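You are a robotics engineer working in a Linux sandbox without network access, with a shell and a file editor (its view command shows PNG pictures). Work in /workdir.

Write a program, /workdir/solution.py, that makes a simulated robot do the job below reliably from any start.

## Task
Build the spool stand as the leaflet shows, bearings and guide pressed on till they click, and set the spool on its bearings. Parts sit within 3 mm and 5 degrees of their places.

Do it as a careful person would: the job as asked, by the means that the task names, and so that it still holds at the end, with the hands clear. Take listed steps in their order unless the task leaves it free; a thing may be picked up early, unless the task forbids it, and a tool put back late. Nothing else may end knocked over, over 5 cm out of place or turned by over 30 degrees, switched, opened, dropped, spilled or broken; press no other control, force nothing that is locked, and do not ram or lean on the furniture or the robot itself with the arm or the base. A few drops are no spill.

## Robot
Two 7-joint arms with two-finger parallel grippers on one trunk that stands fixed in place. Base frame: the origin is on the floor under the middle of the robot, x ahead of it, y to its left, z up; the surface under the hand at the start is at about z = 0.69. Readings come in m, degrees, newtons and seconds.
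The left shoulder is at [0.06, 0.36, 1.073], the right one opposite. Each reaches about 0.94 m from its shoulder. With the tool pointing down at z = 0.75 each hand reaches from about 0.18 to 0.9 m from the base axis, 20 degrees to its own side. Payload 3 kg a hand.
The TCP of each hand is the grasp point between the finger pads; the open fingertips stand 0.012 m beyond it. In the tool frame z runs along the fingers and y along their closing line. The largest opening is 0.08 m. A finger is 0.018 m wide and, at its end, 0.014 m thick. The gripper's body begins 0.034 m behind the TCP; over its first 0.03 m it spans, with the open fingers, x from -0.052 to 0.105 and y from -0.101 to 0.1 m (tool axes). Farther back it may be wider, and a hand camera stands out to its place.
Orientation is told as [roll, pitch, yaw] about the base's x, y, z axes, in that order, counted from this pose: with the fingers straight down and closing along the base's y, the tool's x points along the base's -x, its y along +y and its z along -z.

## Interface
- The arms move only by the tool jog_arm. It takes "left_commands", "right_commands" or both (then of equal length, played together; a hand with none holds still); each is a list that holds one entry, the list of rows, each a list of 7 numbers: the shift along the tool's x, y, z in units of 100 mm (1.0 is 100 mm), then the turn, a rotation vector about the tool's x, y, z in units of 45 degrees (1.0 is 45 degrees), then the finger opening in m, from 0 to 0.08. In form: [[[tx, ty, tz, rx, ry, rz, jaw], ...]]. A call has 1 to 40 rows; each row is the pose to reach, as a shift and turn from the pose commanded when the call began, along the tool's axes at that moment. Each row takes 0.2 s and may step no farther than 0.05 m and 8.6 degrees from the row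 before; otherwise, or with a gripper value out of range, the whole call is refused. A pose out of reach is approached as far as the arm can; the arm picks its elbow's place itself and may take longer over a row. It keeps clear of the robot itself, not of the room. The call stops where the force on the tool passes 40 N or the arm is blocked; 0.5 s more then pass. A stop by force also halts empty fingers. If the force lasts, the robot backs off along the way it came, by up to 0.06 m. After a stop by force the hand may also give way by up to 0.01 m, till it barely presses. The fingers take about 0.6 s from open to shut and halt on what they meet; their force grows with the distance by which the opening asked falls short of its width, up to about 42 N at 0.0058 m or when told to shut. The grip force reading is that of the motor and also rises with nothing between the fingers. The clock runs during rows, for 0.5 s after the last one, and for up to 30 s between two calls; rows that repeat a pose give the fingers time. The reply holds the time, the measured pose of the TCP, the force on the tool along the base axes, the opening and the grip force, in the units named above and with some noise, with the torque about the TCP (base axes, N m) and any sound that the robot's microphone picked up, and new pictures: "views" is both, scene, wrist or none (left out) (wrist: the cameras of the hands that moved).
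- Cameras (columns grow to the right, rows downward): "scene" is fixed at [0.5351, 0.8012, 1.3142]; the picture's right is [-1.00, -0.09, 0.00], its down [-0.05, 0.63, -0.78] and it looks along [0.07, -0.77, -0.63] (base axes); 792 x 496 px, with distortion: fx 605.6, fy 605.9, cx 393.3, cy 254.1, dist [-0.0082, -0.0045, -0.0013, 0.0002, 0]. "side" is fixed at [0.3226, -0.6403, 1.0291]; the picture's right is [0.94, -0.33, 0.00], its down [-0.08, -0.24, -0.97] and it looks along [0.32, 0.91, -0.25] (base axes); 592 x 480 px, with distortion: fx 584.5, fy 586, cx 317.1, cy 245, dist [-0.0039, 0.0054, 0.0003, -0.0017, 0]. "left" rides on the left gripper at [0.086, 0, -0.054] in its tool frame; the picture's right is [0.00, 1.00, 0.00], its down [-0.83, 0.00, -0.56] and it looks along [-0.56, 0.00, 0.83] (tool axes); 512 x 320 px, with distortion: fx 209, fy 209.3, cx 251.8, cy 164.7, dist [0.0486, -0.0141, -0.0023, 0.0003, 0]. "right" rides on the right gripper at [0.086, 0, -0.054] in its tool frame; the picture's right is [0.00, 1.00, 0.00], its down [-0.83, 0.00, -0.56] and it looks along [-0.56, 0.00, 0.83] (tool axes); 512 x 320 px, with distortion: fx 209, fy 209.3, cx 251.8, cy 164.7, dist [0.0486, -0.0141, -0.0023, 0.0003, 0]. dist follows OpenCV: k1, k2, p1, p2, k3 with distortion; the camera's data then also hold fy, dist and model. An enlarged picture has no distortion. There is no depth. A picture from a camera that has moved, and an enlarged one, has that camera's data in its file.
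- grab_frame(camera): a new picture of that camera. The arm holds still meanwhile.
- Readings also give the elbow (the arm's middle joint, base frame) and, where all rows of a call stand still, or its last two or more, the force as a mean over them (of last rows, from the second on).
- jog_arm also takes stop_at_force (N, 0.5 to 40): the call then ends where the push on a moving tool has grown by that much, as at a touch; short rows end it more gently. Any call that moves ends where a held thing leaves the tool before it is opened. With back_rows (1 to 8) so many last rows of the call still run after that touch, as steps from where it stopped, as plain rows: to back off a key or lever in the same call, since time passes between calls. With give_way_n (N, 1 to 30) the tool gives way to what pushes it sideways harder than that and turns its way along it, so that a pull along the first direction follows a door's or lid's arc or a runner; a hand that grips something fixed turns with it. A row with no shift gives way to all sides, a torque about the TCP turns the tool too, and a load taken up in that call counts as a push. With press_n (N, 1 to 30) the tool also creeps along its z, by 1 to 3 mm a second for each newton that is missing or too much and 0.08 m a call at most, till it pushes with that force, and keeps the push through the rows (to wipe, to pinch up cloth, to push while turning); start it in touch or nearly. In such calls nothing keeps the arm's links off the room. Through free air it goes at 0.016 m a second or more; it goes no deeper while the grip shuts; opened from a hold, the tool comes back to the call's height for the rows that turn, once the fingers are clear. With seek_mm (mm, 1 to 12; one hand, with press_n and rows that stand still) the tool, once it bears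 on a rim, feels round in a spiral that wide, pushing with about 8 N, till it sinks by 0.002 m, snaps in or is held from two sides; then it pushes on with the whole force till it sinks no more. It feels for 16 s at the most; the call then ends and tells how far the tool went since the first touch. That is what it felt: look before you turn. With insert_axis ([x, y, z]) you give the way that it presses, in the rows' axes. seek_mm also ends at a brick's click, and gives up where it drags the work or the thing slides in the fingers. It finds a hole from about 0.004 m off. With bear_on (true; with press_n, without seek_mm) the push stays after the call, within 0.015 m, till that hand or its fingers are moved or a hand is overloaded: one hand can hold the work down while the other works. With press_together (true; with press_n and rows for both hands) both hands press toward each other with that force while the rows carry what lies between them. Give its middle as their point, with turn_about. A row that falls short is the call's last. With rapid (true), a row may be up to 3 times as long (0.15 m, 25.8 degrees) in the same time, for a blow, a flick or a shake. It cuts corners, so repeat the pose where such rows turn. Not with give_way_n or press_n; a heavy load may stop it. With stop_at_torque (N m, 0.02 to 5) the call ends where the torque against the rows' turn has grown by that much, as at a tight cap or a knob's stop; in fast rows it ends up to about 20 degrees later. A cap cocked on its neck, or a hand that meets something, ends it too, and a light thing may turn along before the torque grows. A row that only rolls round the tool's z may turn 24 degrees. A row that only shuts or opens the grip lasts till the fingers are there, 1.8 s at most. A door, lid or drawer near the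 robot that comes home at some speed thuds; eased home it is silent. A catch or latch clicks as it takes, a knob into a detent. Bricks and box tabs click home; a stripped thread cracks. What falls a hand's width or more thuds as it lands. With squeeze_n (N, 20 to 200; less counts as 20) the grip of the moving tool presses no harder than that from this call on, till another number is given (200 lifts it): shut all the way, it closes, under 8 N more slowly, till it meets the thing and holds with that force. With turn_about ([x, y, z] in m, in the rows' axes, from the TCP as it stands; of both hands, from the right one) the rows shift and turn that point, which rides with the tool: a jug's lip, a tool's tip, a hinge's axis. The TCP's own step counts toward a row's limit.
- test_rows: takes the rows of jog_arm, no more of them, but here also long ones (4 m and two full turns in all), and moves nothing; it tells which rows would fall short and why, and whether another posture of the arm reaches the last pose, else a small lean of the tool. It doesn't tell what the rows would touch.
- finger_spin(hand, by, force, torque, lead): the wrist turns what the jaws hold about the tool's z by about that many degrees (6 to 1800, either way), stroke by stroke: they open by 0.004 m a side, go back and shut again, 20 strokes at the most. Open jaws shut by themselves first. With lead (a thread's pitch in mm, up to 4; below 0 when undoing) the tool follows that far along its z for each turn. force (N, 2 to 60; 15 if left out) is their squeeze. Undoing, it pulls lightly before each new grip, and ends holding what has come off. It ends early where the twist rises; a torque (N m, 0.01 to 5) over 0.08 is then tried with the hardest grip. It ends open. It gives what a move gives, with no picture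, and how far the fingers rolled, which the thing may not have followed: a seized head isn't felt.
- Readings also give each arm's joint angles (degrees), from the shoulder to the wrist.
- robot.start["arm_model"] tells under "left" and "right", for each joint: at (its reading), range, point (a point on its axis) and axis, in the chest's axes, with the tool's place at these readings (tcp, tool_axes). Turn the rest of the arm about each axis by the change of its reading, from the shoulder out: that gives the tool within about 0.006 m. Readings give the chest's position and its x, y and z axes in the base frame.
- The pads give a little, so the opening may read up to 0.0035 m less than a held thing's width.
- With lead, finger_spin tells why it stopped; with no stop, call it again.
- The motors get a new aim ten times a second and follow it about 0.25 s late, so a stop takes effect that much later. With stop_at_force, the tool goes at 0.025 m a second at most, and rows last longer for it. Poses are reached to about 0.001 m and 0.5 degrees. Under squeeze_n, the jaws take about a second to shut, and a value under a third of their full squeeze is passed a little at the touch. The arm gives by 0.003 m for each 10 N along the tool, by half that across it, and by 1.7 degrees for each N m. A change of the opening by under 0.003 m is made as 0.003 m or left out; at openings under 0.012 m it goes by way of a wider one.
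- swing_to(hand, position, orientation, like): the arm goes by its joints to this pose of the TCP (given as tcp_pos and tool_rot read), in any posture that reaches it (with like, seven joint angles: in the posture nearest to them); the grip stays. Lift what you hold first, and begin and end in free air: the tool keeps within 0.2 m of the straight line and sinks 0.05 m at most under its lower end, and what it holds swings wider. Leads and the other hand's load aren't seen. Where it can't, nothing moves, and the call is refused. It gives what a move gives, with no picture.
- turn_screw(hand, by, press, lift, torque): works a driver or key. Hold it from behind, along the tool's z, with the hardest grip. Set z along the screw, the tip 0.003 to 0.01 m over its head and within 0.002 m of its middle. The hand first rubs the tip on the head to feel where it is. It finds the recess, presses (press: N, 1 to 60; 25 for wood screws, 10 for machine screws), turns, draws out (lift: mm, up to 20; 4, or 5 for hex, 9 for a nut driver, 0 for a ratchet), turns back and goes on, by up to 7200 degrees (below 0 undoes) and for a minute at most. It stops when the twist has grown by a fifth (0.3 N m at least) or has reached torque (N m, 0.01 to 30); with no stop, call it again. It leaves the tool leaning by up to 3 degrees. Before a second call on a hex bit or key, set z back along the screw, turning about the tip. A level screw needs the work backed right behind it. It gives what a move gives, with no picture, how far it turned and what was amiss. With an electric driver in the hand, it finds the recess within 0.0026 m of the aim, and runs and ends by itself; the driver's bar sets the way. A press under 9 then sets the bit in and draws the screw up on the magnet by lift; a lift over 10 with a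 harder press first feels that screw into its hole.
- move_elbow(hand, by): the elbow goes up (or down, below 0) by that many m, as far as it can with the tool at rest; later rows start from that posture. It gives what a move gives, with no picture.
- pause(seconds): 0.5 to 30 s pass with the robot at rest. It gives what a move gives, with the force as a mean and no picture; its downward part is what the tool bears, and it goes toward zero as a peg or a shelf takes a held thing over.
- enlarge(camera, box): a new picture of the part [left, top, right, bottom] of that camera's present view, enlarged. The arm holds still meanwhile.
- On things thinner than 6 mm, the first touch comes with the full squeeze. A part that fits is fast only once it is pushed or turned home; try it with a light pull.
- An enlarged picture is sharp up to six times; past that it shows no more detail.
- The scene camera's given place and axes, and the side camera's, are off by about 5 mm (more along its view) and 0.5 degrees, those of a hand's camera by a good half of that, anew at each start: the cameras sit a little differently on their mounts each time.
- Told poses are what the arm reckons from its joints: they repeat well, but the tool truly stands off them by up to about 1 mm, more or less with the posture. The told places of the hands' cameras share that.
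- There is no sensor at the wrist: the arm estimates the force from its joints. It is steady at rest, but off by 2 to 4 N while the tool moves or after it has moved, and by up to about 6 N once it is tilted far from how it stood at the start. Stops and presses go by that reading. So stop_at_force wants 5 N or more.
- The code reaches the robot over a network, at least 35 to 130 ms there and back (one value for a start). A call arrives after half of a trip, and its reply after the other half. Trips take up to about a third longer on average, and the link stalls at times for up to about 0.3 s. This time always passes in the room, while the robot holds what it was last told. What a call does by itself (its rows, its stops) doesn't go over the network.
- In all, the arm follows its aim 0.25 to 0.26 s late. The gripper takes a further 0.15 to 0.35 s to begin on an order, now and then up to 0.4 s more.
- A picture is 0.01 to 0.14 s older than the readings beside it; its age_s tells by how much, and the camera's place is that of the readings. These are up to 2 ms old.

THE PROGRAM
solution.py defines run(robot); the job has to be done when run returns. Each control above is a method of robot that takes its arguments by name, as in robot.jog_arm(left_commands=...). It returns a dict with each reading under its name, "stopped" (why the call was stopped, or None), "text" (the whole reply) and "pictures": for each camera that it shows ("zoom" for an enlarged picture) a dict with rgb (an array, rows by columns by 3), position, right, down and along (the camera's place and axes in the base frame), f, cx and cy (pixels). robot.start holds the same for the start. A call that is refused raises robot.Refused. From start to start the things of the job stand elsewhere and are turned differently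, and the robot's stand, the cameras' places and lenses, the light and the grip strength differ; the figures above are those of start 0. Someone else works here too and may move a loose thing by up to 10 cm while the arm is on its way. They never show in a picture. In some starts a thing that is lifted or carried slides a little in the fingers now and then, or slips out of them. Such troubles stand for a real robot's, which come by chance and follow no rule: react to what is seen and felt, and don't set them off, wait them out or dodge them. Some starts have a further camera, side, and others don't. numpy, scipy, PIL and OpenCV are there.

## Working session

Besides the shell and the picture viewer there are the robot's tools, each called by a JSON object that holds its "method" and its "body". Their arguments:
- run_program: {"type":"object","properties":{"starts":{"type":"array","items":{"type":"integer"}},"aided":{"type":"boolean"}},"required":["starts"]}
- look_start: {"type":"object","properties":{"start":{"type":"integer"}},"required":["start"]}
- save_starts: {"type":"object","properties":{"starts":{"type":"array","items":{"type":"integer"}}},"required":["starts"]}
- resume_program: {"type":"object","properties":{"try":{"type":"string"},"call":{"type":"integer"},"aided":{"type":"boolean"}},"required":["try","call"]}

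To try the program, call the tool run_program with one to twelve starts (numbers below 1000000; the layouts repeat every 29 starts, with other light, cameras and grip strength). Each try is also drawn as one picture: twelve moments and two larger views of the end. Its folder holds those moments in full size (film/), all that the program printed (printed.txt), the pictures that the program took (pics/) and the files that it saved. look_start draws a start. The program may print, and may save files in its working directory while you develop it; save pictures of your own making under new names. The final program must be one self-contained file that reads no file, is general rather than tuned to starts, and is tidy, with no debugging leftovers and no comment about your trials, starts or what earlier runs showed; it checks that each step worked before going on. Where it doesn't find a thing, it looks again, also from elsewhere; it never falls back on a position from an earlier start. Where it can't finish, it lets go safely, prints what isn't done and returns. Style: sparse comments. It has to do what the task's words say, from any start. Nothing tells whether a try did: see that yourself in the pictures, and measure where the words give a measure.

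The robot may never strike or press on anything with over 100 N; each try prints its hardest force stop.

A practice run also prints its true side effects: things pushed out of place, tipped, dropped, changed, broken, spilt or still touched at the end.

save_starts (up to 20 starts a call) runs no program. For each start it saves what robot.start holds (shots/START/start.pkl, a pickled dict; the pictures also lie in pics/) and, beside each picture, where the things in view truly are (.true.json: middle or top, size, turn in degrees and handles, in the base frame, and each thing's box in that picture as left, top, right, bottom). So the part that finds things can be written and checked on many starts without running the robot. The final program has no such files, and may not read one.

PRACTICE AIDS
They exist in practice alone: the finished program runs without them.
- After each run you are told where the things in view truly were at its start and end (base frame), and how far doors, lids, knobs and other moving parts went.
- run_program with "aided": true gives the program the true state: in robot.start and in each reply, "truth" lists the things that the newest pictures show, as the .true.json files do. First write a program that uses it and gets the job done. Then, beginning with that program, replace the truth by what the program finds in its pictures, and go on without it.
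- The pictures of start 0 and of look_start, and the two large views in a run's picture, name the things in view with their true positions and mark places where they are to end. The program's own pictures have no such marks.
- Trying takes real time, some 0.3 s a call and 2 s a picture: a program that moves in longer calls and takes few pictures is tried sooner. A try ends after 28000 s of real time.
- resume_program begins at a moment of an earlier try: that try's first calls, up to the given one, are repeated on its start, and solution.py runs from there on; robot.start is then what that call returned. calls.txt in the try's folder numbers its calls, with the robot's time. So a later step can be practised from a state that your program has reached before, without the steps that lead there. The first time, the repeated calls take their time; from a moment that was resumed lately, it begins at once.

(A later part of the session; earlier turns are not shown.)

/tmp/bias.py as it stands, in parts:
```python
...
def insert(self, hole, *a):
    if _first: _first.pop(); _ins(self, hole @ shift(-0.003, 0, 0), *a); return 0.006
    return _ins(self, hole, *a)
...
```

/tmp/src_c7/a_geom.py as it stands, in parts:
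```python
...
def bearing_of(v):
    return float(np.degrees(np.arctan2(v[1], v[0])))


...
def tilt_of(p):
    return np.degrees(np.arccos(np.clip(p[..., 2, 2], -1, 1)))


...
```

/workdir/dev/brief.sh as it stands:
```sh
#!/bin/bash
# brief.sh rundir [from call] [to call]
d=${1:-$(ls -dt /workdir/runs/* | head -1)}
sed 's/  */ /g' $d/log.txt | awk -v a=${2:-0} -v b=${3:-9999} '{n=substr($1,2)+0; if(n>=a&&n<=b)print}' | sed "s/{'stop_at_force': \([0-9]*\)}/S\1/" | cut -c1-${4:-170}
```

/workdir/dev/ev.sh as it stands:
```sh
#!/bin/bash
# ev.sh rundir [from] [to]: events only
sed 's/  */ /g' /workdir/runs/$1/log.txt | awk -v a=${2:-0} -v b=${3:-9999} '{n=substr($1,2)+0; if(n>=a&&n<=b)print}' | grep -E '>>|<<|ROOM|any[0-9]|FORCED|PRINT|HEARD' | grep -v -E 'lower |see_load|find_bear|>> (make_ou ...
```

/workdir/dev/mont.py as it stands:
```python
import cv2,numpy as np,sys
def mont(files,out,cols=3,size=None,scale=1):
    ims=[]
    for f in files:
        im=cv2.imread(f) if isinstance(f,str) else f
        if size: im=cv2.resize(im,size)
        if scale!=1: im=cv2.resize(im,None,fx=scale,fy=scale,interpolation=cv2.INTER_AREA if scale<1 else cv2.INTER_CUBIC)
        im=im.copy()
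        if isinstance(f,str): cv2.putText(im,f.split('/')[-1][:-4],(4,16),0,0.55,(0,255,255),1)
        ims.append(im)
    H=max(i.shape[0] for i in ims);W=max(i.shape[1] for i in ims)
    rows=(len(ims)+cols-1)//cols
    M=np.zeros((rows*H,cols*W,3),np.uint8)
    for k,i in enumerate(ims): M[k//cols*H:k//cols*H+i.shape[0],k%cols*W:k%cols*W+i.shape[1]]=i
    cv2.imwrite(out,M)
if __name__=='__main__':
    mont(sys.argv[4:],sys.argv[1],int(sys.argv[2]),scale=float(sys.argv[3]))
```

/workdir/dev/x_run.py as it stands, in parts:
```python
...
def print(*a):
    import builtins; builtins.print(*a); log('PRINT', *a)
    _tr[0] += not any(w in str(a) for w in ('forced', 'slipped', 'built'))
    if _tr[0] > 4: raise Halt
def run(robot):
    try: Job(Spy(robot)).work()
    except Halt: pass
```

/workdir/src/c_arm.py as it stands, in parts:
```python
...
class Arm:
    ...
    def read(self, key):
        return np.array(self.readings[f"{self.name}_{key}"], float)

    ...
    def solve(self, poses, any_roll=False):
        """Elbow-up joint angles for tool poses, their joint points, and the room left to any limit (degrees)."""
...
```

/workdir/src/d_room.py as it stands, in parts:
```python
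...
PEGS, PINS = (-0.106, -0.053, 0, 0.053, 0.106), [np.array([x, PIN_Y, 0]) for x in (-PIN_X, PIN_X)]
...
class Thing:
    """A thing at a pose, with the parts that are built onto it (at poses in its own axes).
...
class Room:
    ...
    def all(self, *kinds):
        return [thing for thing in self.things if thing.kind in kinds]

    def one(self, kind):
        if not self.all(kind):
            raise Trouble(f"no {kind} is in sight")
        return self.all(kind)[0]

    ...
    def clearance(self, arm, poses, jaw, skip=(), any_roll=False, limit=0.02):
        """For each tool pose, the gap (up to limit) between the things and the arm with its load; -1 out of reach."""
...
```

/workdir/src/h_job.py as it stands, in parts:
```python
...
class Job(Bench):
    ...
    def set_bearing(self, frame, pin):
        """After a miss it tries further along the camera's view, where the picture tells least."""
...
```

{"method": "run_program", "body": {"starts": [19,20,21,22,23,24], "aided": true}}

```text
start 19: the program ran to its end; ended at 1158 s after 516 calls; force stops 1, the hardest at 40 N; side effects: none; picture: runs/042_start19/film.png
truly, at the start (base frame, m): stand base middle [0.818, 0.196, 0.698], turned 107.0 degrees; side frame middle [0.618, 0.299, 0.699], turned -107.0 degrees; side frame middle [0.707, 0.276, 0.699], turned 87.0 degrees; sample spool middle [0.819, -0.039, 0.766], turned 4.0 degrees; ball bearing middle [0.635, 0.161, 0.705], turned -74.0 degrees; ball bearing middle [0.65, 0.11, 0.705], turned -74.0 degrees; ball bearing middle [0.665, 0.059, 0.705], turned -74.0 degrees; ball bearing middle [0.679, 0.008, 0.705], turned -74.0 degrees; filament guide middle [0.694, -0.043, 0.733], turned -74.0 degrees; peg board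 middle [0.665, 0.059, 0.699], turned -74.0 degrees; spool cradle middle [0.819, -0.039, 0.698], turned 4.0 degrees
truly, at the end (base frame, m): stand base middle [0.614, 0.675, 0.698], turned -136.0 degrees; side frame middle [0.638, 0.667, 0.721], turned -136.0 degrees; side frame middle [0.728, 0.45, 0.715], turned -153.0 degrees; sample spool middle [0.819, -0.039, 0.766], turned 4.0 degrees; ball bearing middle [0.666, 0.699, 0.724], turned -139.0 degrees; ball bearing middle [0.605, 0.641, 0.724], turned -143.0 degrees; ball bearing middle [0.764, 0.473, 0.718], turned 27.0 degrees; ball bearing middle [0.689, 0.434, 0.718], turned 27.0 degrees; filament guide middle [0.694, -0.043, 0.733], turned -74.0 degrees
the first frame: the frame is not where it was
the second frame: the left arm was stopped: stopped in row 29 (left hand): the force on the tool passed its limit at 40 N (the readings are from after the stop); the commanded pose is now the measured one
the second frame: the frame does not go into its slot
the second frame: there is no getting at the frame
the second frame: there is no getting at the frame

start 20: the program ran to its end; ended at 824 s after 361 calls; force stops 0; side effects: none; picture: runs/042_start20/film.png
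truly, at the start (base frame, m): stand base middle [0.698, 0.027, 0.698], turned 23.0 degrees; side frame middle [0.608, 0.337, 0.699], turned -94.0 degrees; side frame middle [0.649, 0.198, 0.699], turned -43.0 degrees; sample spool middle [0.645, -0.133, 0.766], turned 11.0 degrees; ball bearing middle [0.518, 0.059, 0.705], turned -87.0 degrees; ball bearing middle [0.521, 0.006, 0.705], turned -87.0 degrees; ball bearing middle [0.524, -0.047, 0.705], turned -87.0 degrees; ball bearing middle [0.527, -0.1, 0.705], turned -87.0 degrees; filament guide middle [0.529, -0.153, 0.733], turned -87.0 degrees; spool cradle middle [0.645, -0.133, 0.698], turned 11.0 degrees; peg board middle [0.524, -0.047, 0.699], turned -87.0 degrees; roller middle [0.765, -0.539, 0.749], turned -90.0 degrees; roller middle [0.771, -0.591, 0.749], turned -90.0 degrees; roller middle [0.821, -0.587, 0.749], turned -90.0 degrees
truly, at the end (base frame, m): stand base middle [0.624, 0.187, 0.698], turned 20.0 degrees; side frame middle [0.605, 0.205, 0.721], turned 20.0 degrees; side frame middle [0.621, 0.161, 0.721], turned -160.0 degrees; sample spool middle [0.613, 0.183, 0.793], turned 20.0 degrees; ball bearing middle [0.567, 0.187, 0.724], turned 19.0 degrees; ball bearing middle [0.645, 0.216, 0.724], turned 19.0 degrees; ball bearing middle [0.659, 0.179, 0.724], turned -159.0 degrees; ball bearing middle [0.58, 0.151, 0.724], turned -157.0 degrees; filament guide middle [0.69, 0.211, 0.735], turned 19.0 degrees; roller middle [0.765, -0.539, 0.749], turned -90.0 degrees
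truly, parts that move: spare teaching panel stop button slides from 0 (shut) to 5 (open) mm: 0 at the start, 0 to 0 on the way, 0 at the end
the first frame: the bearing slipped out of the left hand
The stand is built and carries the spool.

start 21: the program ran to its end; ended at 709 s after 321 calls; force stops 0; side effects: none; picture: runs/042_start21/film.png
truly, at the start (base frame, m): stand base middle [0.725, 0.087, 0.698], turned -73.0 degrees; side frame middle [0.501, 0.276, 0.699], turned -94.0 degrees; side frame middle [0.639, 0.319, 0.699], turned 87.0 degrees; sample spool middle [0.711, -0.074, 0.766], turned -12.0 degrees; ball bearing middle [0.592, 0.048, 0.705], turned -110.0 degrees; ball bearing middle [0.574, -0.002, 0.705], turned -110.0 degrees; ball bearing middle [0.556, -0.052, 0.705], turned -110.0 degrees; ball bearing middle [0.538, -0.101, 0.705], turned -110.0 degrees; filament guide middle [0.52, -0.151, 0.733], turned -110.0 degrees; peg board middle [0.556, -0.052, 0.699], turned -110.0 degrees; spool cradle middle [0.711, -0.074, 0.698], turned -12.0 degrees
truly, at the end (base frame, m): stand base middle [0.633, 0.201, 0.698], turned -77.0 degrees; side frame middle [0.653, 0.218, 0.721], turned -77.0 degrees; side frame middle [0.608, 0.208, 0.721], turned 103.0 degrees; sample spool middle [0.631, 0.213, 0.793], turned 103.0 degrees; ball bearing middle [0.64, 0.258, 0.724], turned -77.0 degrees; ball bearing middle [0.659, 0.176, 0.724], turned -77.0 degrees; ball bearing middle [0.621, 0.168, 0.724], turned -77.0 degrees; ball bearing middle [0.603, 0.249, 0.724], turned -70.0 degrees; filament guide middle [0.648, 0.133, 0.735], turned -77.0 degrees; roller middle [0.765, -0.539, 0.749], turned -90.0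 degrees
truly, parts that move: spare teaching panel stop button slides from 0 (shut) to 5 (open) mm: 0 at the start, 0 to 0 on the way, 0 at the end
the first frame: the frame is not where it was
The stand is built and carries the spool.

start 22: the program ran to its end; ended at 854 s after 343 calls; force stops 0; side effects: none; picture: runs/042_start22/film.png
truly, at the start (base frame, m): stand base middle [0.791, 0.024, 0.698], turned 108.0 degrees; side frame middle [0.719, 0.351, 0.699], turned -83.0 degrees; side frame middle [0.819, 0.211, 0.699], turned -16.0 degrees; sample spool middle [0.861, -0.14, 0.766], turned -1.0 degrees; ball bearing middle [0.658, 0.03, 0.705], turned -93.0 degrees; ball bearing middle [0.656, -0.023, 0.705], turned -93.0 degrees; ball bearing middle [0.653, -0.076, 0.705], turned -93.0 degrees; ball bearing middle [0.651, -0.129, 0.705], turned -93.0 degrees; filament guide middle [0.648, -0.182, 0.733], turned -93.0 degrees; peg board middle [0.653, -0.076, 0.699], turned -93.0 degrees; spool cradle middle [0.861, -0.14, 0.698], turned -1.0 degrees
truly, at the end (base frame, m): stand base middle [0.726, 0.193, 0.698], turned 112.0 degrees; side frame middle [0.709, 0.172, 0.721], turned 112.0 degrees; side frame middle [0.752, 0.19, 0.721], turned -68.0 degrees; sample spool middle [0.73, 0.181, 0.793], turned 112.0 degrees; ball bearing middle [0.729, 0.135, 0.724], turned 112.0 degrees; ball bearing middle [0.697, 0.213, 0.724], turned 112.0 degrees; ball bearing middle [0.732, 0.227, 0.724], turned -63.0 degrees; ball bearing middle [0.764, 0.149, 0.724], turned -64.0 degrees; filament guide middle [0.699, 0.257, 0.735], turned -67.0 degrees
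The stand is built and carries the spool.

start 23: the program ran to its end; ended at 668 s after 287 calls; force stops 0; side effects: none; picture: runs/042_start23/film.png
truly, at the start (base frame, m): stand base middle [0.759, 0.142, 0.698], turned 161.0 degrees; side frame middle [0.605, 0.353, 0.699], turned 95.0 degrees; side frame middle [0.759, 0.288, 0.699], turned -146.0 degrees; sample spool middle [0.716, -0.013, 0.766], turned -26.0 degrees; ball bearing middle [0.564, 0.165, 0.705], turned -89.0 degrees; ball bearing middle [0.565, 0.112, 0.705], turned -89.0 degrees; ball bearing middle [0.565, 0.059, 0.705], turned -89.0 degrees; ball bearing middle [0.566, 0.006, 0.705], turned -89.0 degrees; filament guide middle [0.567, -0.047, 0.733], turned -89.0 degrees; spool cradle middle [0.716, -0.013, 0.698], turned -26.0 degrees; peg board middle [0.565, 0.059, 0.699], turned -89.0 degrees; roller middle [0.815, -0.539, 0.749], turned -90.0 degrees
truly, at the end (base frame, m): stand base middle [0.719, 0.243, 0.698], turned 159.0 degrees; side frame middle [0.722, 0.217, 0.721], turned 159.0 degrees; side frame middle [0.738, 0.261, 0.721], turned -21.0 degrees; sample spool middle [0.73, 0.238, 0.793], turned -21.0 degrees; ball bearing middle [0.762, 0.205, 0.724], turned -21.0 degrees; ball bearing middle [0.684, 0.236, 0.724], turned -21.0 degrees; ball bearing middle [0.698, 0.272, 0.724], turned -168.0 degrees; ball bearing middle [0.776, 0.242, 0.724], turned -21.0 degrees; filament guide middle [0.653, 0.268, 0.735], turned -21.0 degrees
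The stand is built and carries the spool.

start 24: the program ran to its end; ended at 814 s after 349 calls; force stops 0; side effects: none; picture: runs/042_start24/film.png
truly, at the start (base frame, m): stand base middle [0.814, 0.097, 0.698], turned -104.0 degrees; side frame middle [0.648, 0.334, 0.699], turned 66.0 degrees; side frame middle [0.778, 0.297, 0.699], turned 94.0 degrees; sample spool middle [0.795, -0.087, 0.766], turned 1.0 degrees; ball bearing middle [0.606, 0.173, 0.705], turned -91.0 degrees; ball bearing middle [0.605, 0.12, 0.705], turned -91.0 degrees; ball bearing middle [0.604, 0.067, 0.705], turned -91.0 degrees; ball bearing middle [0.603, 0.014, 0.705], turned -91.0 degrees; filament guide middle [0.601, -0.039, 0.733], turned -91.0 degrees; spool cradle middle [0.795, -0.087, 0.698], turned 1.0 degrees; peg board middle [0.604, 0.067, 0.699], turned -91.0 degrees
truly, at the end (base frame, m): stand base middle [0.675, 0.311, 0.698], turned -94.0 degrees; side frame middle [0.699, 0.321, 0.721], turned -94.0 degrees; side frame middle [0.653, 0.324, 0.721], turned 86.0 degrees; sample spool middle [0.675, 0.323, 0.793], turned 86.0 degrees; ball bearing middle [0.698, 0.363, 0.724], turned 85.0 degrees; ball bearing middle [0.692, 0.28, 0.724], turned 84.0 degrees; ball bearing middle [0.653, 0.282, 0.724], turned -94.0 degrees; ball bearing middle [0.66, 0.366, 0.724], turned -100.0 degrees; filament guide middle [0.67, 0.241, 0.735], turned -93.0 degrees
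the first frame: the frame is not where it was
The stand is built and carries the spool.
```

```bash
cd /workdir; dev/ev.sh 042_start19 0 9999 200| grep -v -E 'pick left bearing|check_pins|any[0-9]|set_bearing|snap|<< press|gaps' | cut -c1-190 | head -70
```

```text
[17] ROOM spool[819 -38 766]5 base[819 197 706]108 frame[593 306 694]-107 frame[732 275 694]87 guide[694 -43 694]-74
[17] >> build_side 1
[17] >> move_aside frame
[17] >> pick left frame 0.036 
[20] PRINT the first frame: the frame is not where it was
[20] >> recover 
[37] << make_out frame [618.85 358.92 694.53] rpy[ -0.04 0.03 -110.55] False tilt 0
[40] << make_out frame [732.21 274.71 694.6 ] rpy[ 0.08 0. 86.99] False tilt 0
[73] ROOM spool[820 -38 766]4 base[819 197 706]108 frame[619 359 695]-111 frame[732 275 695]87 guide[695 -43 694]-79
[73] >> build_side 1
[73] >> move_aside frame
[73] >> pick left frame 0.036 
[81] >> put_away left
[85] >> move_aside frame
[85] >> pick left frame 0.036 
[92] >> put_away left
[114] ROOM spool[820 -40 766]4 base[669 321 706]105 frame[632 772 694]119 frame[675 589 694]-90 guide[695 -43 694]-81
[161] >> pick left frame 0.036 
[172] >> hand_over left right 0.03 0.036
[183] >> hand_over right left 0.03 0.03
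[199] << insert 6.41
[207] >> build_side -1
[242] PRINT the second frame: the left arm was stopped: stopped in row 29 (left hand): the force on the tool passed its limit at 40 N (the readings are from after the stop); the commanded po
[242] >> recover False
[246] >> put_away left
[265] << make_out frame [635.78 773.45 694.55] rpy[ 0.13 -0.15 119.68] False tilt 0
[297] ROOM spool[819 -38 766]4 base[635 641 706]39 frame[636 773 695]120 guide[694 -43 694]-74 bearing[669 520 697]0
[297] >> build_side -1
[297] >> move_aside frame
[297] >> pick left frame 0.036 
[306] >> put_away left
[342] >> pick left frame 0.036 
[352] >> hand_over left right 0.03 0.036
[363] >> hand_over right left 0.03 0.03
[381] << insert -8.78
[391] << insert -8.79
[401] << insert -9.89
[401] PRINT the second frame: the frame does not go into its slot
[401] >> recover False
[405] >> put_away left
[422] << make_out frame [643.1 662.12 696.03] rpy[ 94.05 0.01 -136.2 ] True tilt 94
[426] << make_out guide [699.72 -43.58 691.03] rpy[ -3.11 0.66 105.95] False tilt 3
[462] ROOM spool[819 -39 766]3 base[622 667 706]44 frame[643 662 696]-136/tilt94 guide[700 -44 691]106
[462] >> build_side -1
[462] >> move_aside frame
[462] >> pick left frame 0.036 
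[462] >> nudge frame
[462] PRINT the second frame: there is no getting at the frame
[462] >> recover False
[475] << make_out frame [637.35 656.61 709.22] rpy[81.98 7.04 41.93] True tilt 82
[511] ROOM spool[819 -39 766]4 base[613 676 706]44 frame[637 657 709]42/tilt82 guide[695 -43 694]-74
[511] >> build_side -1
[511] >> move_aside frame
[511] >> pick left frame 0.036 
[516] << near 0.38 0.63 [0.01 8.31]
[516] >> nudge frame
[516] PRINT the second frame: there is no getting at the frame
```

View /workdir/runs/042_start19/film.png

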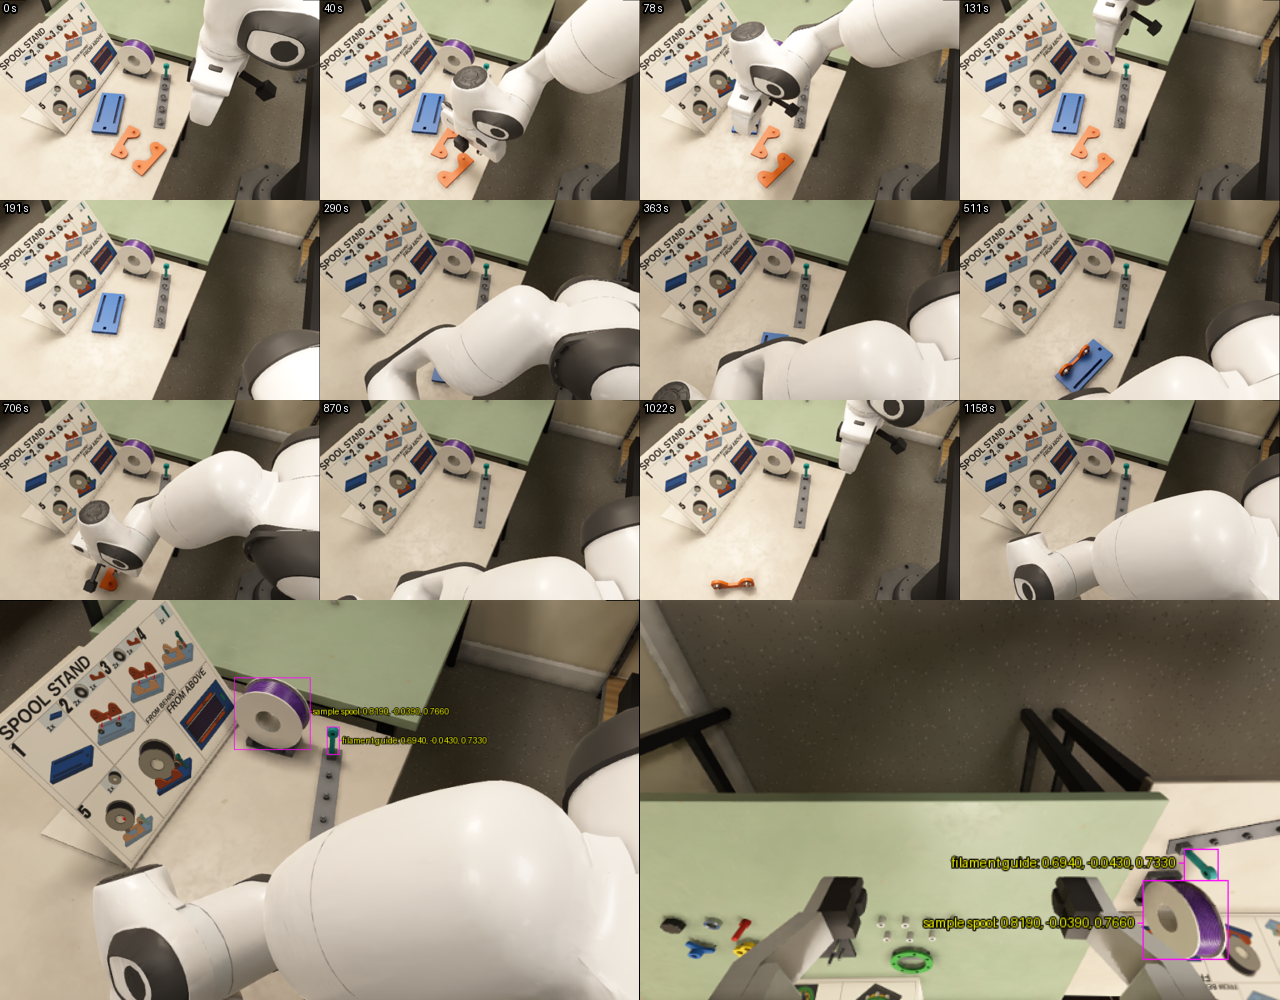

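```bash
cd /workdir; dev/brief.sh runs/042_start19 207 243 230 | cut -c1-250; ls runs/042_start19/state2*; dev/brief.sh runs/042_start19 241 241 900 | tail -2
```

```text
[207] jog l t=470.4 [643.4 303.2 757.8] [ 0. 0.3 -74.1] F [ 0. 1. -1.] w 0.0 q [ -2 116 -70] 
[207] << press 0.5
[207] >> build_side -1
[207] >> place_base
[207] >> fetch_frame 
[207] >> fit_bearings frame
[207] >> check_pins frame
[208] jog l t=471.5 [643.4 303.3 757.6] [ 0. 0.3 -74.1] F [-0.1 1.1 -1.1] w 0.0 q [ -2 116 -70] 
[209] jog l t=478.7 [620.8 766.2 755.9] [ 0.2 0.2 -60.5] F [ 0. -1.2 -0.4] w 0.0798 q [ -5 89 -100] 
[209] off [-2.8 -0.8 2.4] 0.5
[210] jog l t=479.9 [623.8 767.4 753.8] [ 0.2 0.2 -61. ] F [-1. -1. 0.9] w 0.0798 q [ -5 88 -100] 
[211] fit75 orange share 0.94 [633.8 772.19 694.31] rpy[ -0.05 0.01 119.33] moved [-0.38 -1.44 0.31] [-0.05 0.01 0.2 ]
[211] fit76 fit_bearing share 0.00 [629.95 721.85 709.8 ] rpy[ -0.05 0.01 119.33] tilt 0
[211] fit77 fit_bearing share 0.00 [588.81 795.09 709.78] rpy[ -0.05 0.01 119.33] tilt 0
[211] << gaps [None, None]
[211] fit78 any_bearing share 0.00 [626.59 730.74 717.33] rpy[ 0. 10. 0.] tilt 10
[211] fit79 any_bearing share 0.00 [588.63 797.2 714.53] rpy[-20.83 -19.58 3.63] tilt 28
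[211] >> fetch_bearing
[211] >> pick left bearing 0.04 
[212] jog l t=485.6 [623.8 767.4 753.8] [ 0.2 0.2 -61. ] F [-1.1 -0.8 0.8] w 0.0798 q [ -5 88 -100] 
[213] jog l t=494.6 [662.8 73.6 739. ] [ -0.2 0.1 -102.9] F [-0.3 -0.2 -0.3] w 0.0397 q [ 3 95 -74] 
[214] jog l t=496.0 [664.1 56.5 738.3] [ -0.2 0. -103.9] F [ 0.7 0.5 -0.6] w 0.0397 q [ 4 93 -74] 
[215] fit80 fit_bearing share 1.00 [664.85 58.29 709. ] rpy[ 0. 0. -74.] tilt 0
[216] jog l t=497.4 [664.8 57.9 730.5] [ -0.2 0. -103.9] F [ 0.6 0.6 -0.1] w 0.0397 q [ 3 92 -74] 
[216] >> lower left 
[217] jog l t=499.2 [664.5 58.3 713. ] [ -0.2 0. -103.9] F [-0.8 -0.2 0.3] w 0.0397 q [ 3 91 -74] S10 
[217] << lower -0.5
[218] jog l t=500.8 [664.5 58.3 712.9] [ -0.2 0. -103.9] F [-0.8 -0.3 0.4] w 0.0212 q [ 3 91 -74] 
[219] jog l t=502.6 [665.2 58.5 737.8] [ -0.2 0. -103.9] F [-1.1 0.2 -2.3] w 0.0212 q [ 4 93 -74] 
[219] >> set_bearing frame 
[220] jog l t=511.3 [630.1 721.6 730.1] [ -0.3 0. -30.7] F [ 0.7 0.1 -0.9] w 0.0212 q [-11 92 -72] 
[221] jog l t=512.1 [630.2 721.4 730. ] [ -0.3 0. -30.8] F [ 0.7 0.1 -0.9] w 0.0212 q [-11 92 -72] 
[221] >> see_load left
[222] fit81 fit_bearing share 0.88 [630.42 721.27 726.43] rpy[-0.4 0.01 59.37] tilt 0
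[223] fit82 orange share 0.95 [633.77 772.19 694.29] rpy[ 0.03 -0.04 119.35] moved [0.02 0.03 0.29] [ 0.03 -0.04 0.02]
[224] jog l t=514.2 [630.1 722. 719.8] [ 0. 0.4 -30.8] F [0.6 0.8 0.2] w 0.0212 q [-11 92 -71] 
[224] >> lower left 8 0.001
[225] jog l t=516.8 [630.1 722. 712.5] [ 0. 0.4 -30.7] F [0. 0.7 0.7] w 0.0212 q [-10 91 -71] S8 
[225] << lower 0.42
[226] jog l t=518.4 [630.1 722. 712.5] [ 0. 0.4 -30.7] F [-0.1 0.7 0.7] w 0.0342 q [-10 91 -71] 
[227] jog l t=519.6 [630.1 722. 726.6] [ 0. 0.4 -30.8] F [-0.1 -0.6 -0.5] w 0.0342 q [-11 92 -71] 
[227] >> press 0.012 34 frame
[228] jog l t=520.6 [629.8 722. 748.6] [ 0.1 0.3 -30.7] F [-0.4 -0.4 -0.8] w 0.0342 q [-11 94 -71] 
[229] jog l t=522.8 [630. 721.9 748.4] [ -0.3 0. -30.2] F [-0.8 0.5 -0.4] w 0.0122 q [-11 93 -71] 
[230] jog l t=524.6 [630.3 721.6 729.6] [ -0.3 0. -30.2] F [ 0.4 -1.3 0.5] w 0.0122 q [-10 92 -71] 
[230] >> lower left 34 0.001
[231] jog l t=531.5 [633.6 723.5 718.8] [ 0.3 -0.3 -30.2] F [-0.5 0.2 3.2] w 0.0122 q [-10 91 -71] HEARD {'heard': 'snap'} S34 heard: snap | stopped in row 32 (left hand): touch
[231] off [3.6 1.6 0.1] 0.5
[231] << lower 24.7
[232] jog l t=533.0 [633.2 723.1 747. ] [ 0.3 -0.4 -30.2] F [ 0.3 -0.9 -1.5] w 0.0122 q [-10 93 -71] 
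[232] off [ 3.2 1.2 -1.5] 0.5
[232] << press 0.3
[232] >> fetch_bearing
[232] >> pick left bearing 0.04 
[233] jog l t=534.5 [633.2 723.2 747.2] [ 0.4 -0.4 -30.2] F [ 0.1 -0.9 -1.3] w 0.0122 q [-10 93 -71] 
[233] off [ 3.2 1.3 -1.3] 0.6
[234] jog l t=543.3 [675.8 42.8 737.1] [ -7.8 36.5 124.4] F [-1.8 1.6 1.3] w 0.04 q [25 80 5] 
[235] jog l t=544.9 [678.3 7.6 737.5] [ -0.5 37.1 135.2] F [-0.1 1.6 -0.4] w 0.04 q [28 72 10] 
[235] off [ 0.6 1.7 -1.5] 0.6
[236] jog l t=546.1 [677.9 6.1 738.9] [ 0.1 36.9 136.5] F [-1.7 1.2 -0.6] w 0.04 q [28 72 11] 
[237] fit83 fit_bearing share 0.88 [679.26 7.42 709. ] rpy[ 0. 0. -74.] tilt 0
[238] jog l t=547.5 [677.8 8.1 730.1] [ 0.1 36.9 136.4] F [-1.1 0.9 1. ] w 0.04 q [27 71 12] 
[238] >> lower left 
[239] jog l t=549.3 [678.3 7.7 714.5] [ 0.1 36.9 136.4] F [-0.9 0.6 1.6] w 0.04 q [27 70 12] S10 
[239] << lower -0.11
[240] jog l t=550.7 [678.3 7.7 714.5] [ 0.1 36.9 136.4] F [-0.9 0.5 1.7] w 0.0212 q [27 70 12] 
[241] jog l t=552.5 [678. 8.6 739.5] [ 0.1 36.9 136.4] F [-1.2 1.1 -1.1] w 0.0212 q [28 72 12] 
[241] >> set_bearing frame 
[242] jog l t=559.1 [779.4 486.7 750.4] [-26. 46.7 114.3] F [-2.2 2.5 -0.7] w 0.0212 q [ 0 90 24] stopped in row 29 (left hand): the force on the tool passed its limit at 40 N (the readings are from after the stop); the commanded 
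[242] !! set_bearing the left arm was stopped: stopped in row 29 (left hand): the force on the tool passed its limit at 40 N (the readings are from after the stop); the commanded pose is now the measured one
[242] !! fit_bearings the left arm was stopped: stopped in row 29 (left hand): the force on the tool passed its limit at 40 N (the readings are from after the stop); the commanded pose is now the measured one
[242] !! fetch_frame the left arm was stopped: stopped in row 29 (left hand): the force on the tool passed its limit at 40 N (the readings are from after the stop); the commanded pose is now the measured one
[242] !! build_side the left arm was stopped: stopped in row 29 (left hand): the force on the tool passed its limit at 40 N (the readings are from after the stop); the commanded pose is now the measured one
[242] PRINT the second frame: the left arm was stopped: stopped in row 29 (left hand): the force on the tool passed its limit at 40 N (the readings are from after the stop); the commanded pose is now the measured one
[242] >> recover False
[243] jog l t=561.9 [781.6 484.2 771.4] [-26. 46.9 114. ] F [-2.1 2.9 -1.8] w 0.0212 q [ 0 91 26] 
[243] off [ 2.8 -2.1 13.8] 4.6
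runs/042_start19/state207.pkl
runs/042_start19/state219.pkl
runs/042_start19/state241.pkl
runs/042_start19/state242.pkl
runs/042_start19/state250.pkl
runs/042_start19/state297.pkl
[241] jog l t=552.5 [678. 8.6 739.5] [ 0.1 36.9 136.4] F [-1.2 1.1 -1.1] w 0.0212 q [28 72 12] 
[241] >> set_bearing frame 
```

```bash
cd /workdir; dev/brief.sh runs/042_start19 243 252 200 | cut -c1-200; cat > dev/off.py <<'E'
from lib import *
class Fake:
    class Refused(Exception): pass
    def __init__(s,n,st):
        s.start={**pickle.load(open(f'/workdir/shots/{n%29 if not os.path.exists(f"/workdir/shots/{n}") else n}/start.pkl','rb')),**st['readings']}
def offline(run,call):
    st=pickle.load(open(f'/workdir/runs/{run}/state{call:03d}.pkl','rb'))
    def und(d):
        if d: t=Thing(*d[:3]); t.height=d[3]; return t
    j=Job(Fake(int(run.split('start')[1]),st)); j.room.top=st['top']; j.fitted=st['fitted']; j.room.things=[und(t) for t in st['things']]; j.built.update({k:und(t) for k,t in st['built'].items()})
    for b in j.room.all('base'): b.parts=j.built.values()
    for a,d in zip(j.arms,st['arms']): a.__dict__.update(d,load=und(d['load']))
    return j
E
cat > /tmp/v.py <<'E'
import sys; sys.path.insert(0,'/workdir/dev')
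from off import *
j=offline('042_start19',241); a=j.left
print([(t.kind,np.round(t.place*1000)) for t in j.room.things], a.read('joint angles'))
def mv(*ps,**k):
    q,pts,room=a.solve(ps); g=j.room.clearance(a,ps,0.0212,any_roll=True,limit=0.05)
    for p,qq,r,gg in zip(ps,q,room,g): print(np.round(p[:3,3]*1000),'tilt',round(180-tilt_of(p)),'toward',round(bearing_of(-p[:3,2])),qq.round(),round(r),round(gg*1000))
    raise SystemExit
a.move=mv
j.set_bearing(j.room.one('frame'),PINS[1])
E
python3 /tmp/v.py
```

```text
[243] jog l t=561.9 [781.6 484.2 771.4] [-26. 46.9 114. ] F [-2.1 2.9 -1.8] w 0.0212 q [ 0 91 26] 
[243] off [ 2.8 -2.1 13.8] 4.6
[244] mov l t=562.8 [781.6 484.3 771.3] [-26. 46.9 114. ] F [-2.2 2.9 -1.8] w 0.0212 q [ 0 91 26] {'hand': 'left', 'by': 0.2} left hand out of reach, approached as far as the arm can: row 1
[245] mov r t=563.6 [ 420.6 -479.7 1019.3] [-0.2 0. -0.2] F [0.2 0.4 1.2] w 0.0296 q [-20 152 -8] {'hand': 'right', 'by': 0.2} right hand out of reach, approached as far as the arm can: row 1
[246] jog r t=566.0 [ 419.8 -480.3 1020.1] [-0.2 0. -0.2] F [-0.9 1.5 0.4] w 0.0296 q [-20 153 -8] 
[246] >> put_away left
[246] >> set_down left 
[247] jog l t=570.5 [669.8 520.5 722.8] [ 0.2 36.8 60.7] F [2. 0.3 2.5] w 0.0212 q [-15 71 21] 
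[247] >> lower left 6 0.0015
[248] jog l t=572.3 [670.2 520.7 720.4] [ 0.9 36.5 61.5] F [0.5 1. 3.5] w 0.0212 q [-16 71 22] S6 stopped in row 6 (left hand): touch
[248] << lower 29.9
[249] jog l t=573.9 [670.1 520.6 720.7] [ 0.7 36.6 61.2] F [-0.6 -0.1 3.3] w 0.0371 q [-15 71 22] 
[250] jog l t=575.5 [669.6 520.7 750.1] [ 0.4 36.8 60.7] F [1.5 1.5 1.4] w 0.0371 q [-16 73 22] 
[250] >> look_round
[251] jog l t=577.3 [670.6 520.2 899.6] [ 0.4 36.8 60.7] F [1.9 0.3 0.8] w 0.0371 q [-17 77 26] 
[252] jog l t=584.1 [ 521.2 239.3 1060. ] [0.1 0.5 0.1] F [-0.2 0.6 -0.7] w 0.08 q [ -5 132 15] 
[('spool', array([820., -40., 766.])), ('cradle', array([819., -38., 690.])), ('leaflet', array([912., 120., 690.])), ('base', array([667., 323., 706.])), ('frame', array([634., 772., 694.])), ('guide', array([695., -43., 694.])), ('board', array([664.,  56., 694.]))] [ 12.   64.4  28.4  72.7 137.  -14.4  12.6]
[678.   8. 740.] tilt 37 toward 136 [ 35.  55.   0.  90. 102.   6.  70.] 39 18
[687.  27. 735.] tilt 38 toward 139 [ 33.  56.   0.  88. 111.   6.  61.] 39 14
[696.  46. 723.] tilt 40 toward 141 [ 31.  57.   0.  86. 119.   6.  50.] 39 13
[705.  65. 735.] tilt 41 toward 142 [ 29.  55.   0.  87. 124.   7.  44.] 40 21
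[714.  83. 736.] tilt 43 toward 144 [ 27.  55.   0.  87. 128.   8.  37.] 36 19
[723. 102. 724.] tilt 44 toward 145 [ 24.  57.   0.  86. 133.  10.  30.] 31 18
[731. 121. 724.] tilt 46 toward 147 [ 22.  57.   0.  86. 136.  11.  25.] 28 21
[739. 139. 724.] tilt 47 toward 148 [ 20.  57.   0.  87. 137.  13.  22.] 27 13
[747. 158. 737.] tilt 48 toward 149 [ 18.  55.   0.  88. 137.  14.  20.] 27 17
[754. 176. 725.] tilt 49 toward 149 [ 16.  56.   0.  87. 138.  16.  17.] 26 17
[760. 195. 737.] tilt 50 toward 150 [ 14.  55.   0.  89. 137.  18.  16.] 27 18
[767. 213. 737.] tilt 51 toward 151 [ 13.  55.   0.  89. 136.  19.  15.] 28 12
[772. 232. 749.] tilt 52 toward 151 [ 11.  53.   0.  90. 134.  20.  15.] 30 21
[778. 250. 749.] tilt 53 toward 151 [  9.  54.   0.  90. 133.  22.  14.] 31 15
[782. 268. 761.] tilt 54 toward 151 [  7.  52.   0.  91. 131.  23.  14.] 33 13
[786. 287. 773.] tilt 54 toward 151 [  6.  51.   0.  92. 128.  24.  15.] 36 13
[789. 305. 773.] tilt 55 toward 151 [  4.  51.   0.  93. 126.  25.  14.] 38 15
[792. 323. 755.] tilt 55 toward 151 [  2.  53.   0.  91. 126.  27.  13.] 38 16
[793. 341. 750.] tilt 56 toward 151 [  0.  54.   0.  90. 124.  28.  13.] 40 11
[794. 358. 762.] tilt 56 toward 151 [ -2.  53.   0.  91. 121.  29.  14.] 43 17
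[795. 376. 750.] tilt 56 toward 151 [ -3.  54.   0.  90. 119.  31.  13.] 45 11
[794. 394. 762.] tilt 56 toward 150 [ -5.  53.   0.  91. 116.  32.  14.] 46 22
[793. 411. 762.] tilt 56 toward 150 [ -7.  53.   0.  91. 114.  33.  15.] 46 21
[791. 429. 762.] tilt 56 toward 150 [ -8.  53.   0.  91. 111.  34.  15.] 46 21
[788. 446. 762.] tilt 56 toward 149 [-10.  53.   0.  91. 108.  35.  16.] 46 21
[785. 464. 750.] tilt 55 toward 149 [-12.  55.   0.  90. 106.  36.  16.] 44 14
[780. 481. 738.] tilt 55 toward 148 [-14.  56.   0.  89. 104.  37.  16.] 43 14
[775. 498. 738.] tilt 54 toward 147 [-15.  56.   0.  89. 101.  38.  17.] 43 14
[769. 515. 738.] tilt 54 toward 147 [-17.  56.   0.  89.  98.  39.  18.] 43 15
[763. 532. 738.] tilt 53 toward 146 [-19.  56.   0.  89.  95.  40.  19.] 43 16
[756. 549. 738.] tilt 52 toward 145 [-21.  56.   0.  89.  91.  41.  20.] 43 17
[748. 566. 737.] tilt 51 toward 144 [-22.  56.   0.  89.  88.  42.  22.] 43 19
[739. 583. 737.] tilt 50 toward 143 [-24.  56.   0.  89.  85.  43.  23.] 43 20
[730. 599. 737.] tilt 49 toward 142 [-26.  56.   0.  89.  82.  44.  25.] 43 22
[720. 616. 725.] tilt 48 toward 141 [-28.  57.   0.  88.  79.  45.  25.] 42 12
[710. 632. 725.] tilt 47 toward 140 [-30.  57.   0.  88.  75.  46.  27.] 42 14
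[699. 649. 725.] tilt 46 toward 138 [-31.  57.   0.  87.  72.  47.  29.] 42 17
[688. 665. 737.] tilt 45 toward 137 [-33.  56.   0.  88.  68.  48.  31.] 43 15
[677. 682. 737.] tilt 44 toward 135 [-35.  56.   0.  87.  64.  50.  33.] 43 15
[665. 698. 724.] tilt 43 toward 133 [-37.  58.   0.  85.  61.  51.  34.] 41 12
[652. 714. 736.] tilt 42 toward 132 [-39.  56.   0.  85.  57.  53.  37.] 43 11
[640. 731. 748.] tilt 41 toward 130 [-40.  55.   0.  85.  53.  55.  40.] 44 20
[627. 747. 736.] tilt 40 toward 127 [-42.  58.   0.  83.  50.  56.  41.] 41 14
[614. 763. 735.] tilt 39 toward 125 [-44.  58.   0.  81.  47.  58.  43.] 41 22
[601. 779. 735.] tilt 38 toward 122 [-46.  59.   0.  79.  43.  60.  45.] 39 13
[588. 796. 744.] tilt 37 toward 120 [-47.  59.   0.  77.  40.  63.  48.] 37 19
[588. 796. 732.] tilt 37 toward 120 [-47.  61.   0.  76.  40.  63.  47.] 36 7
```

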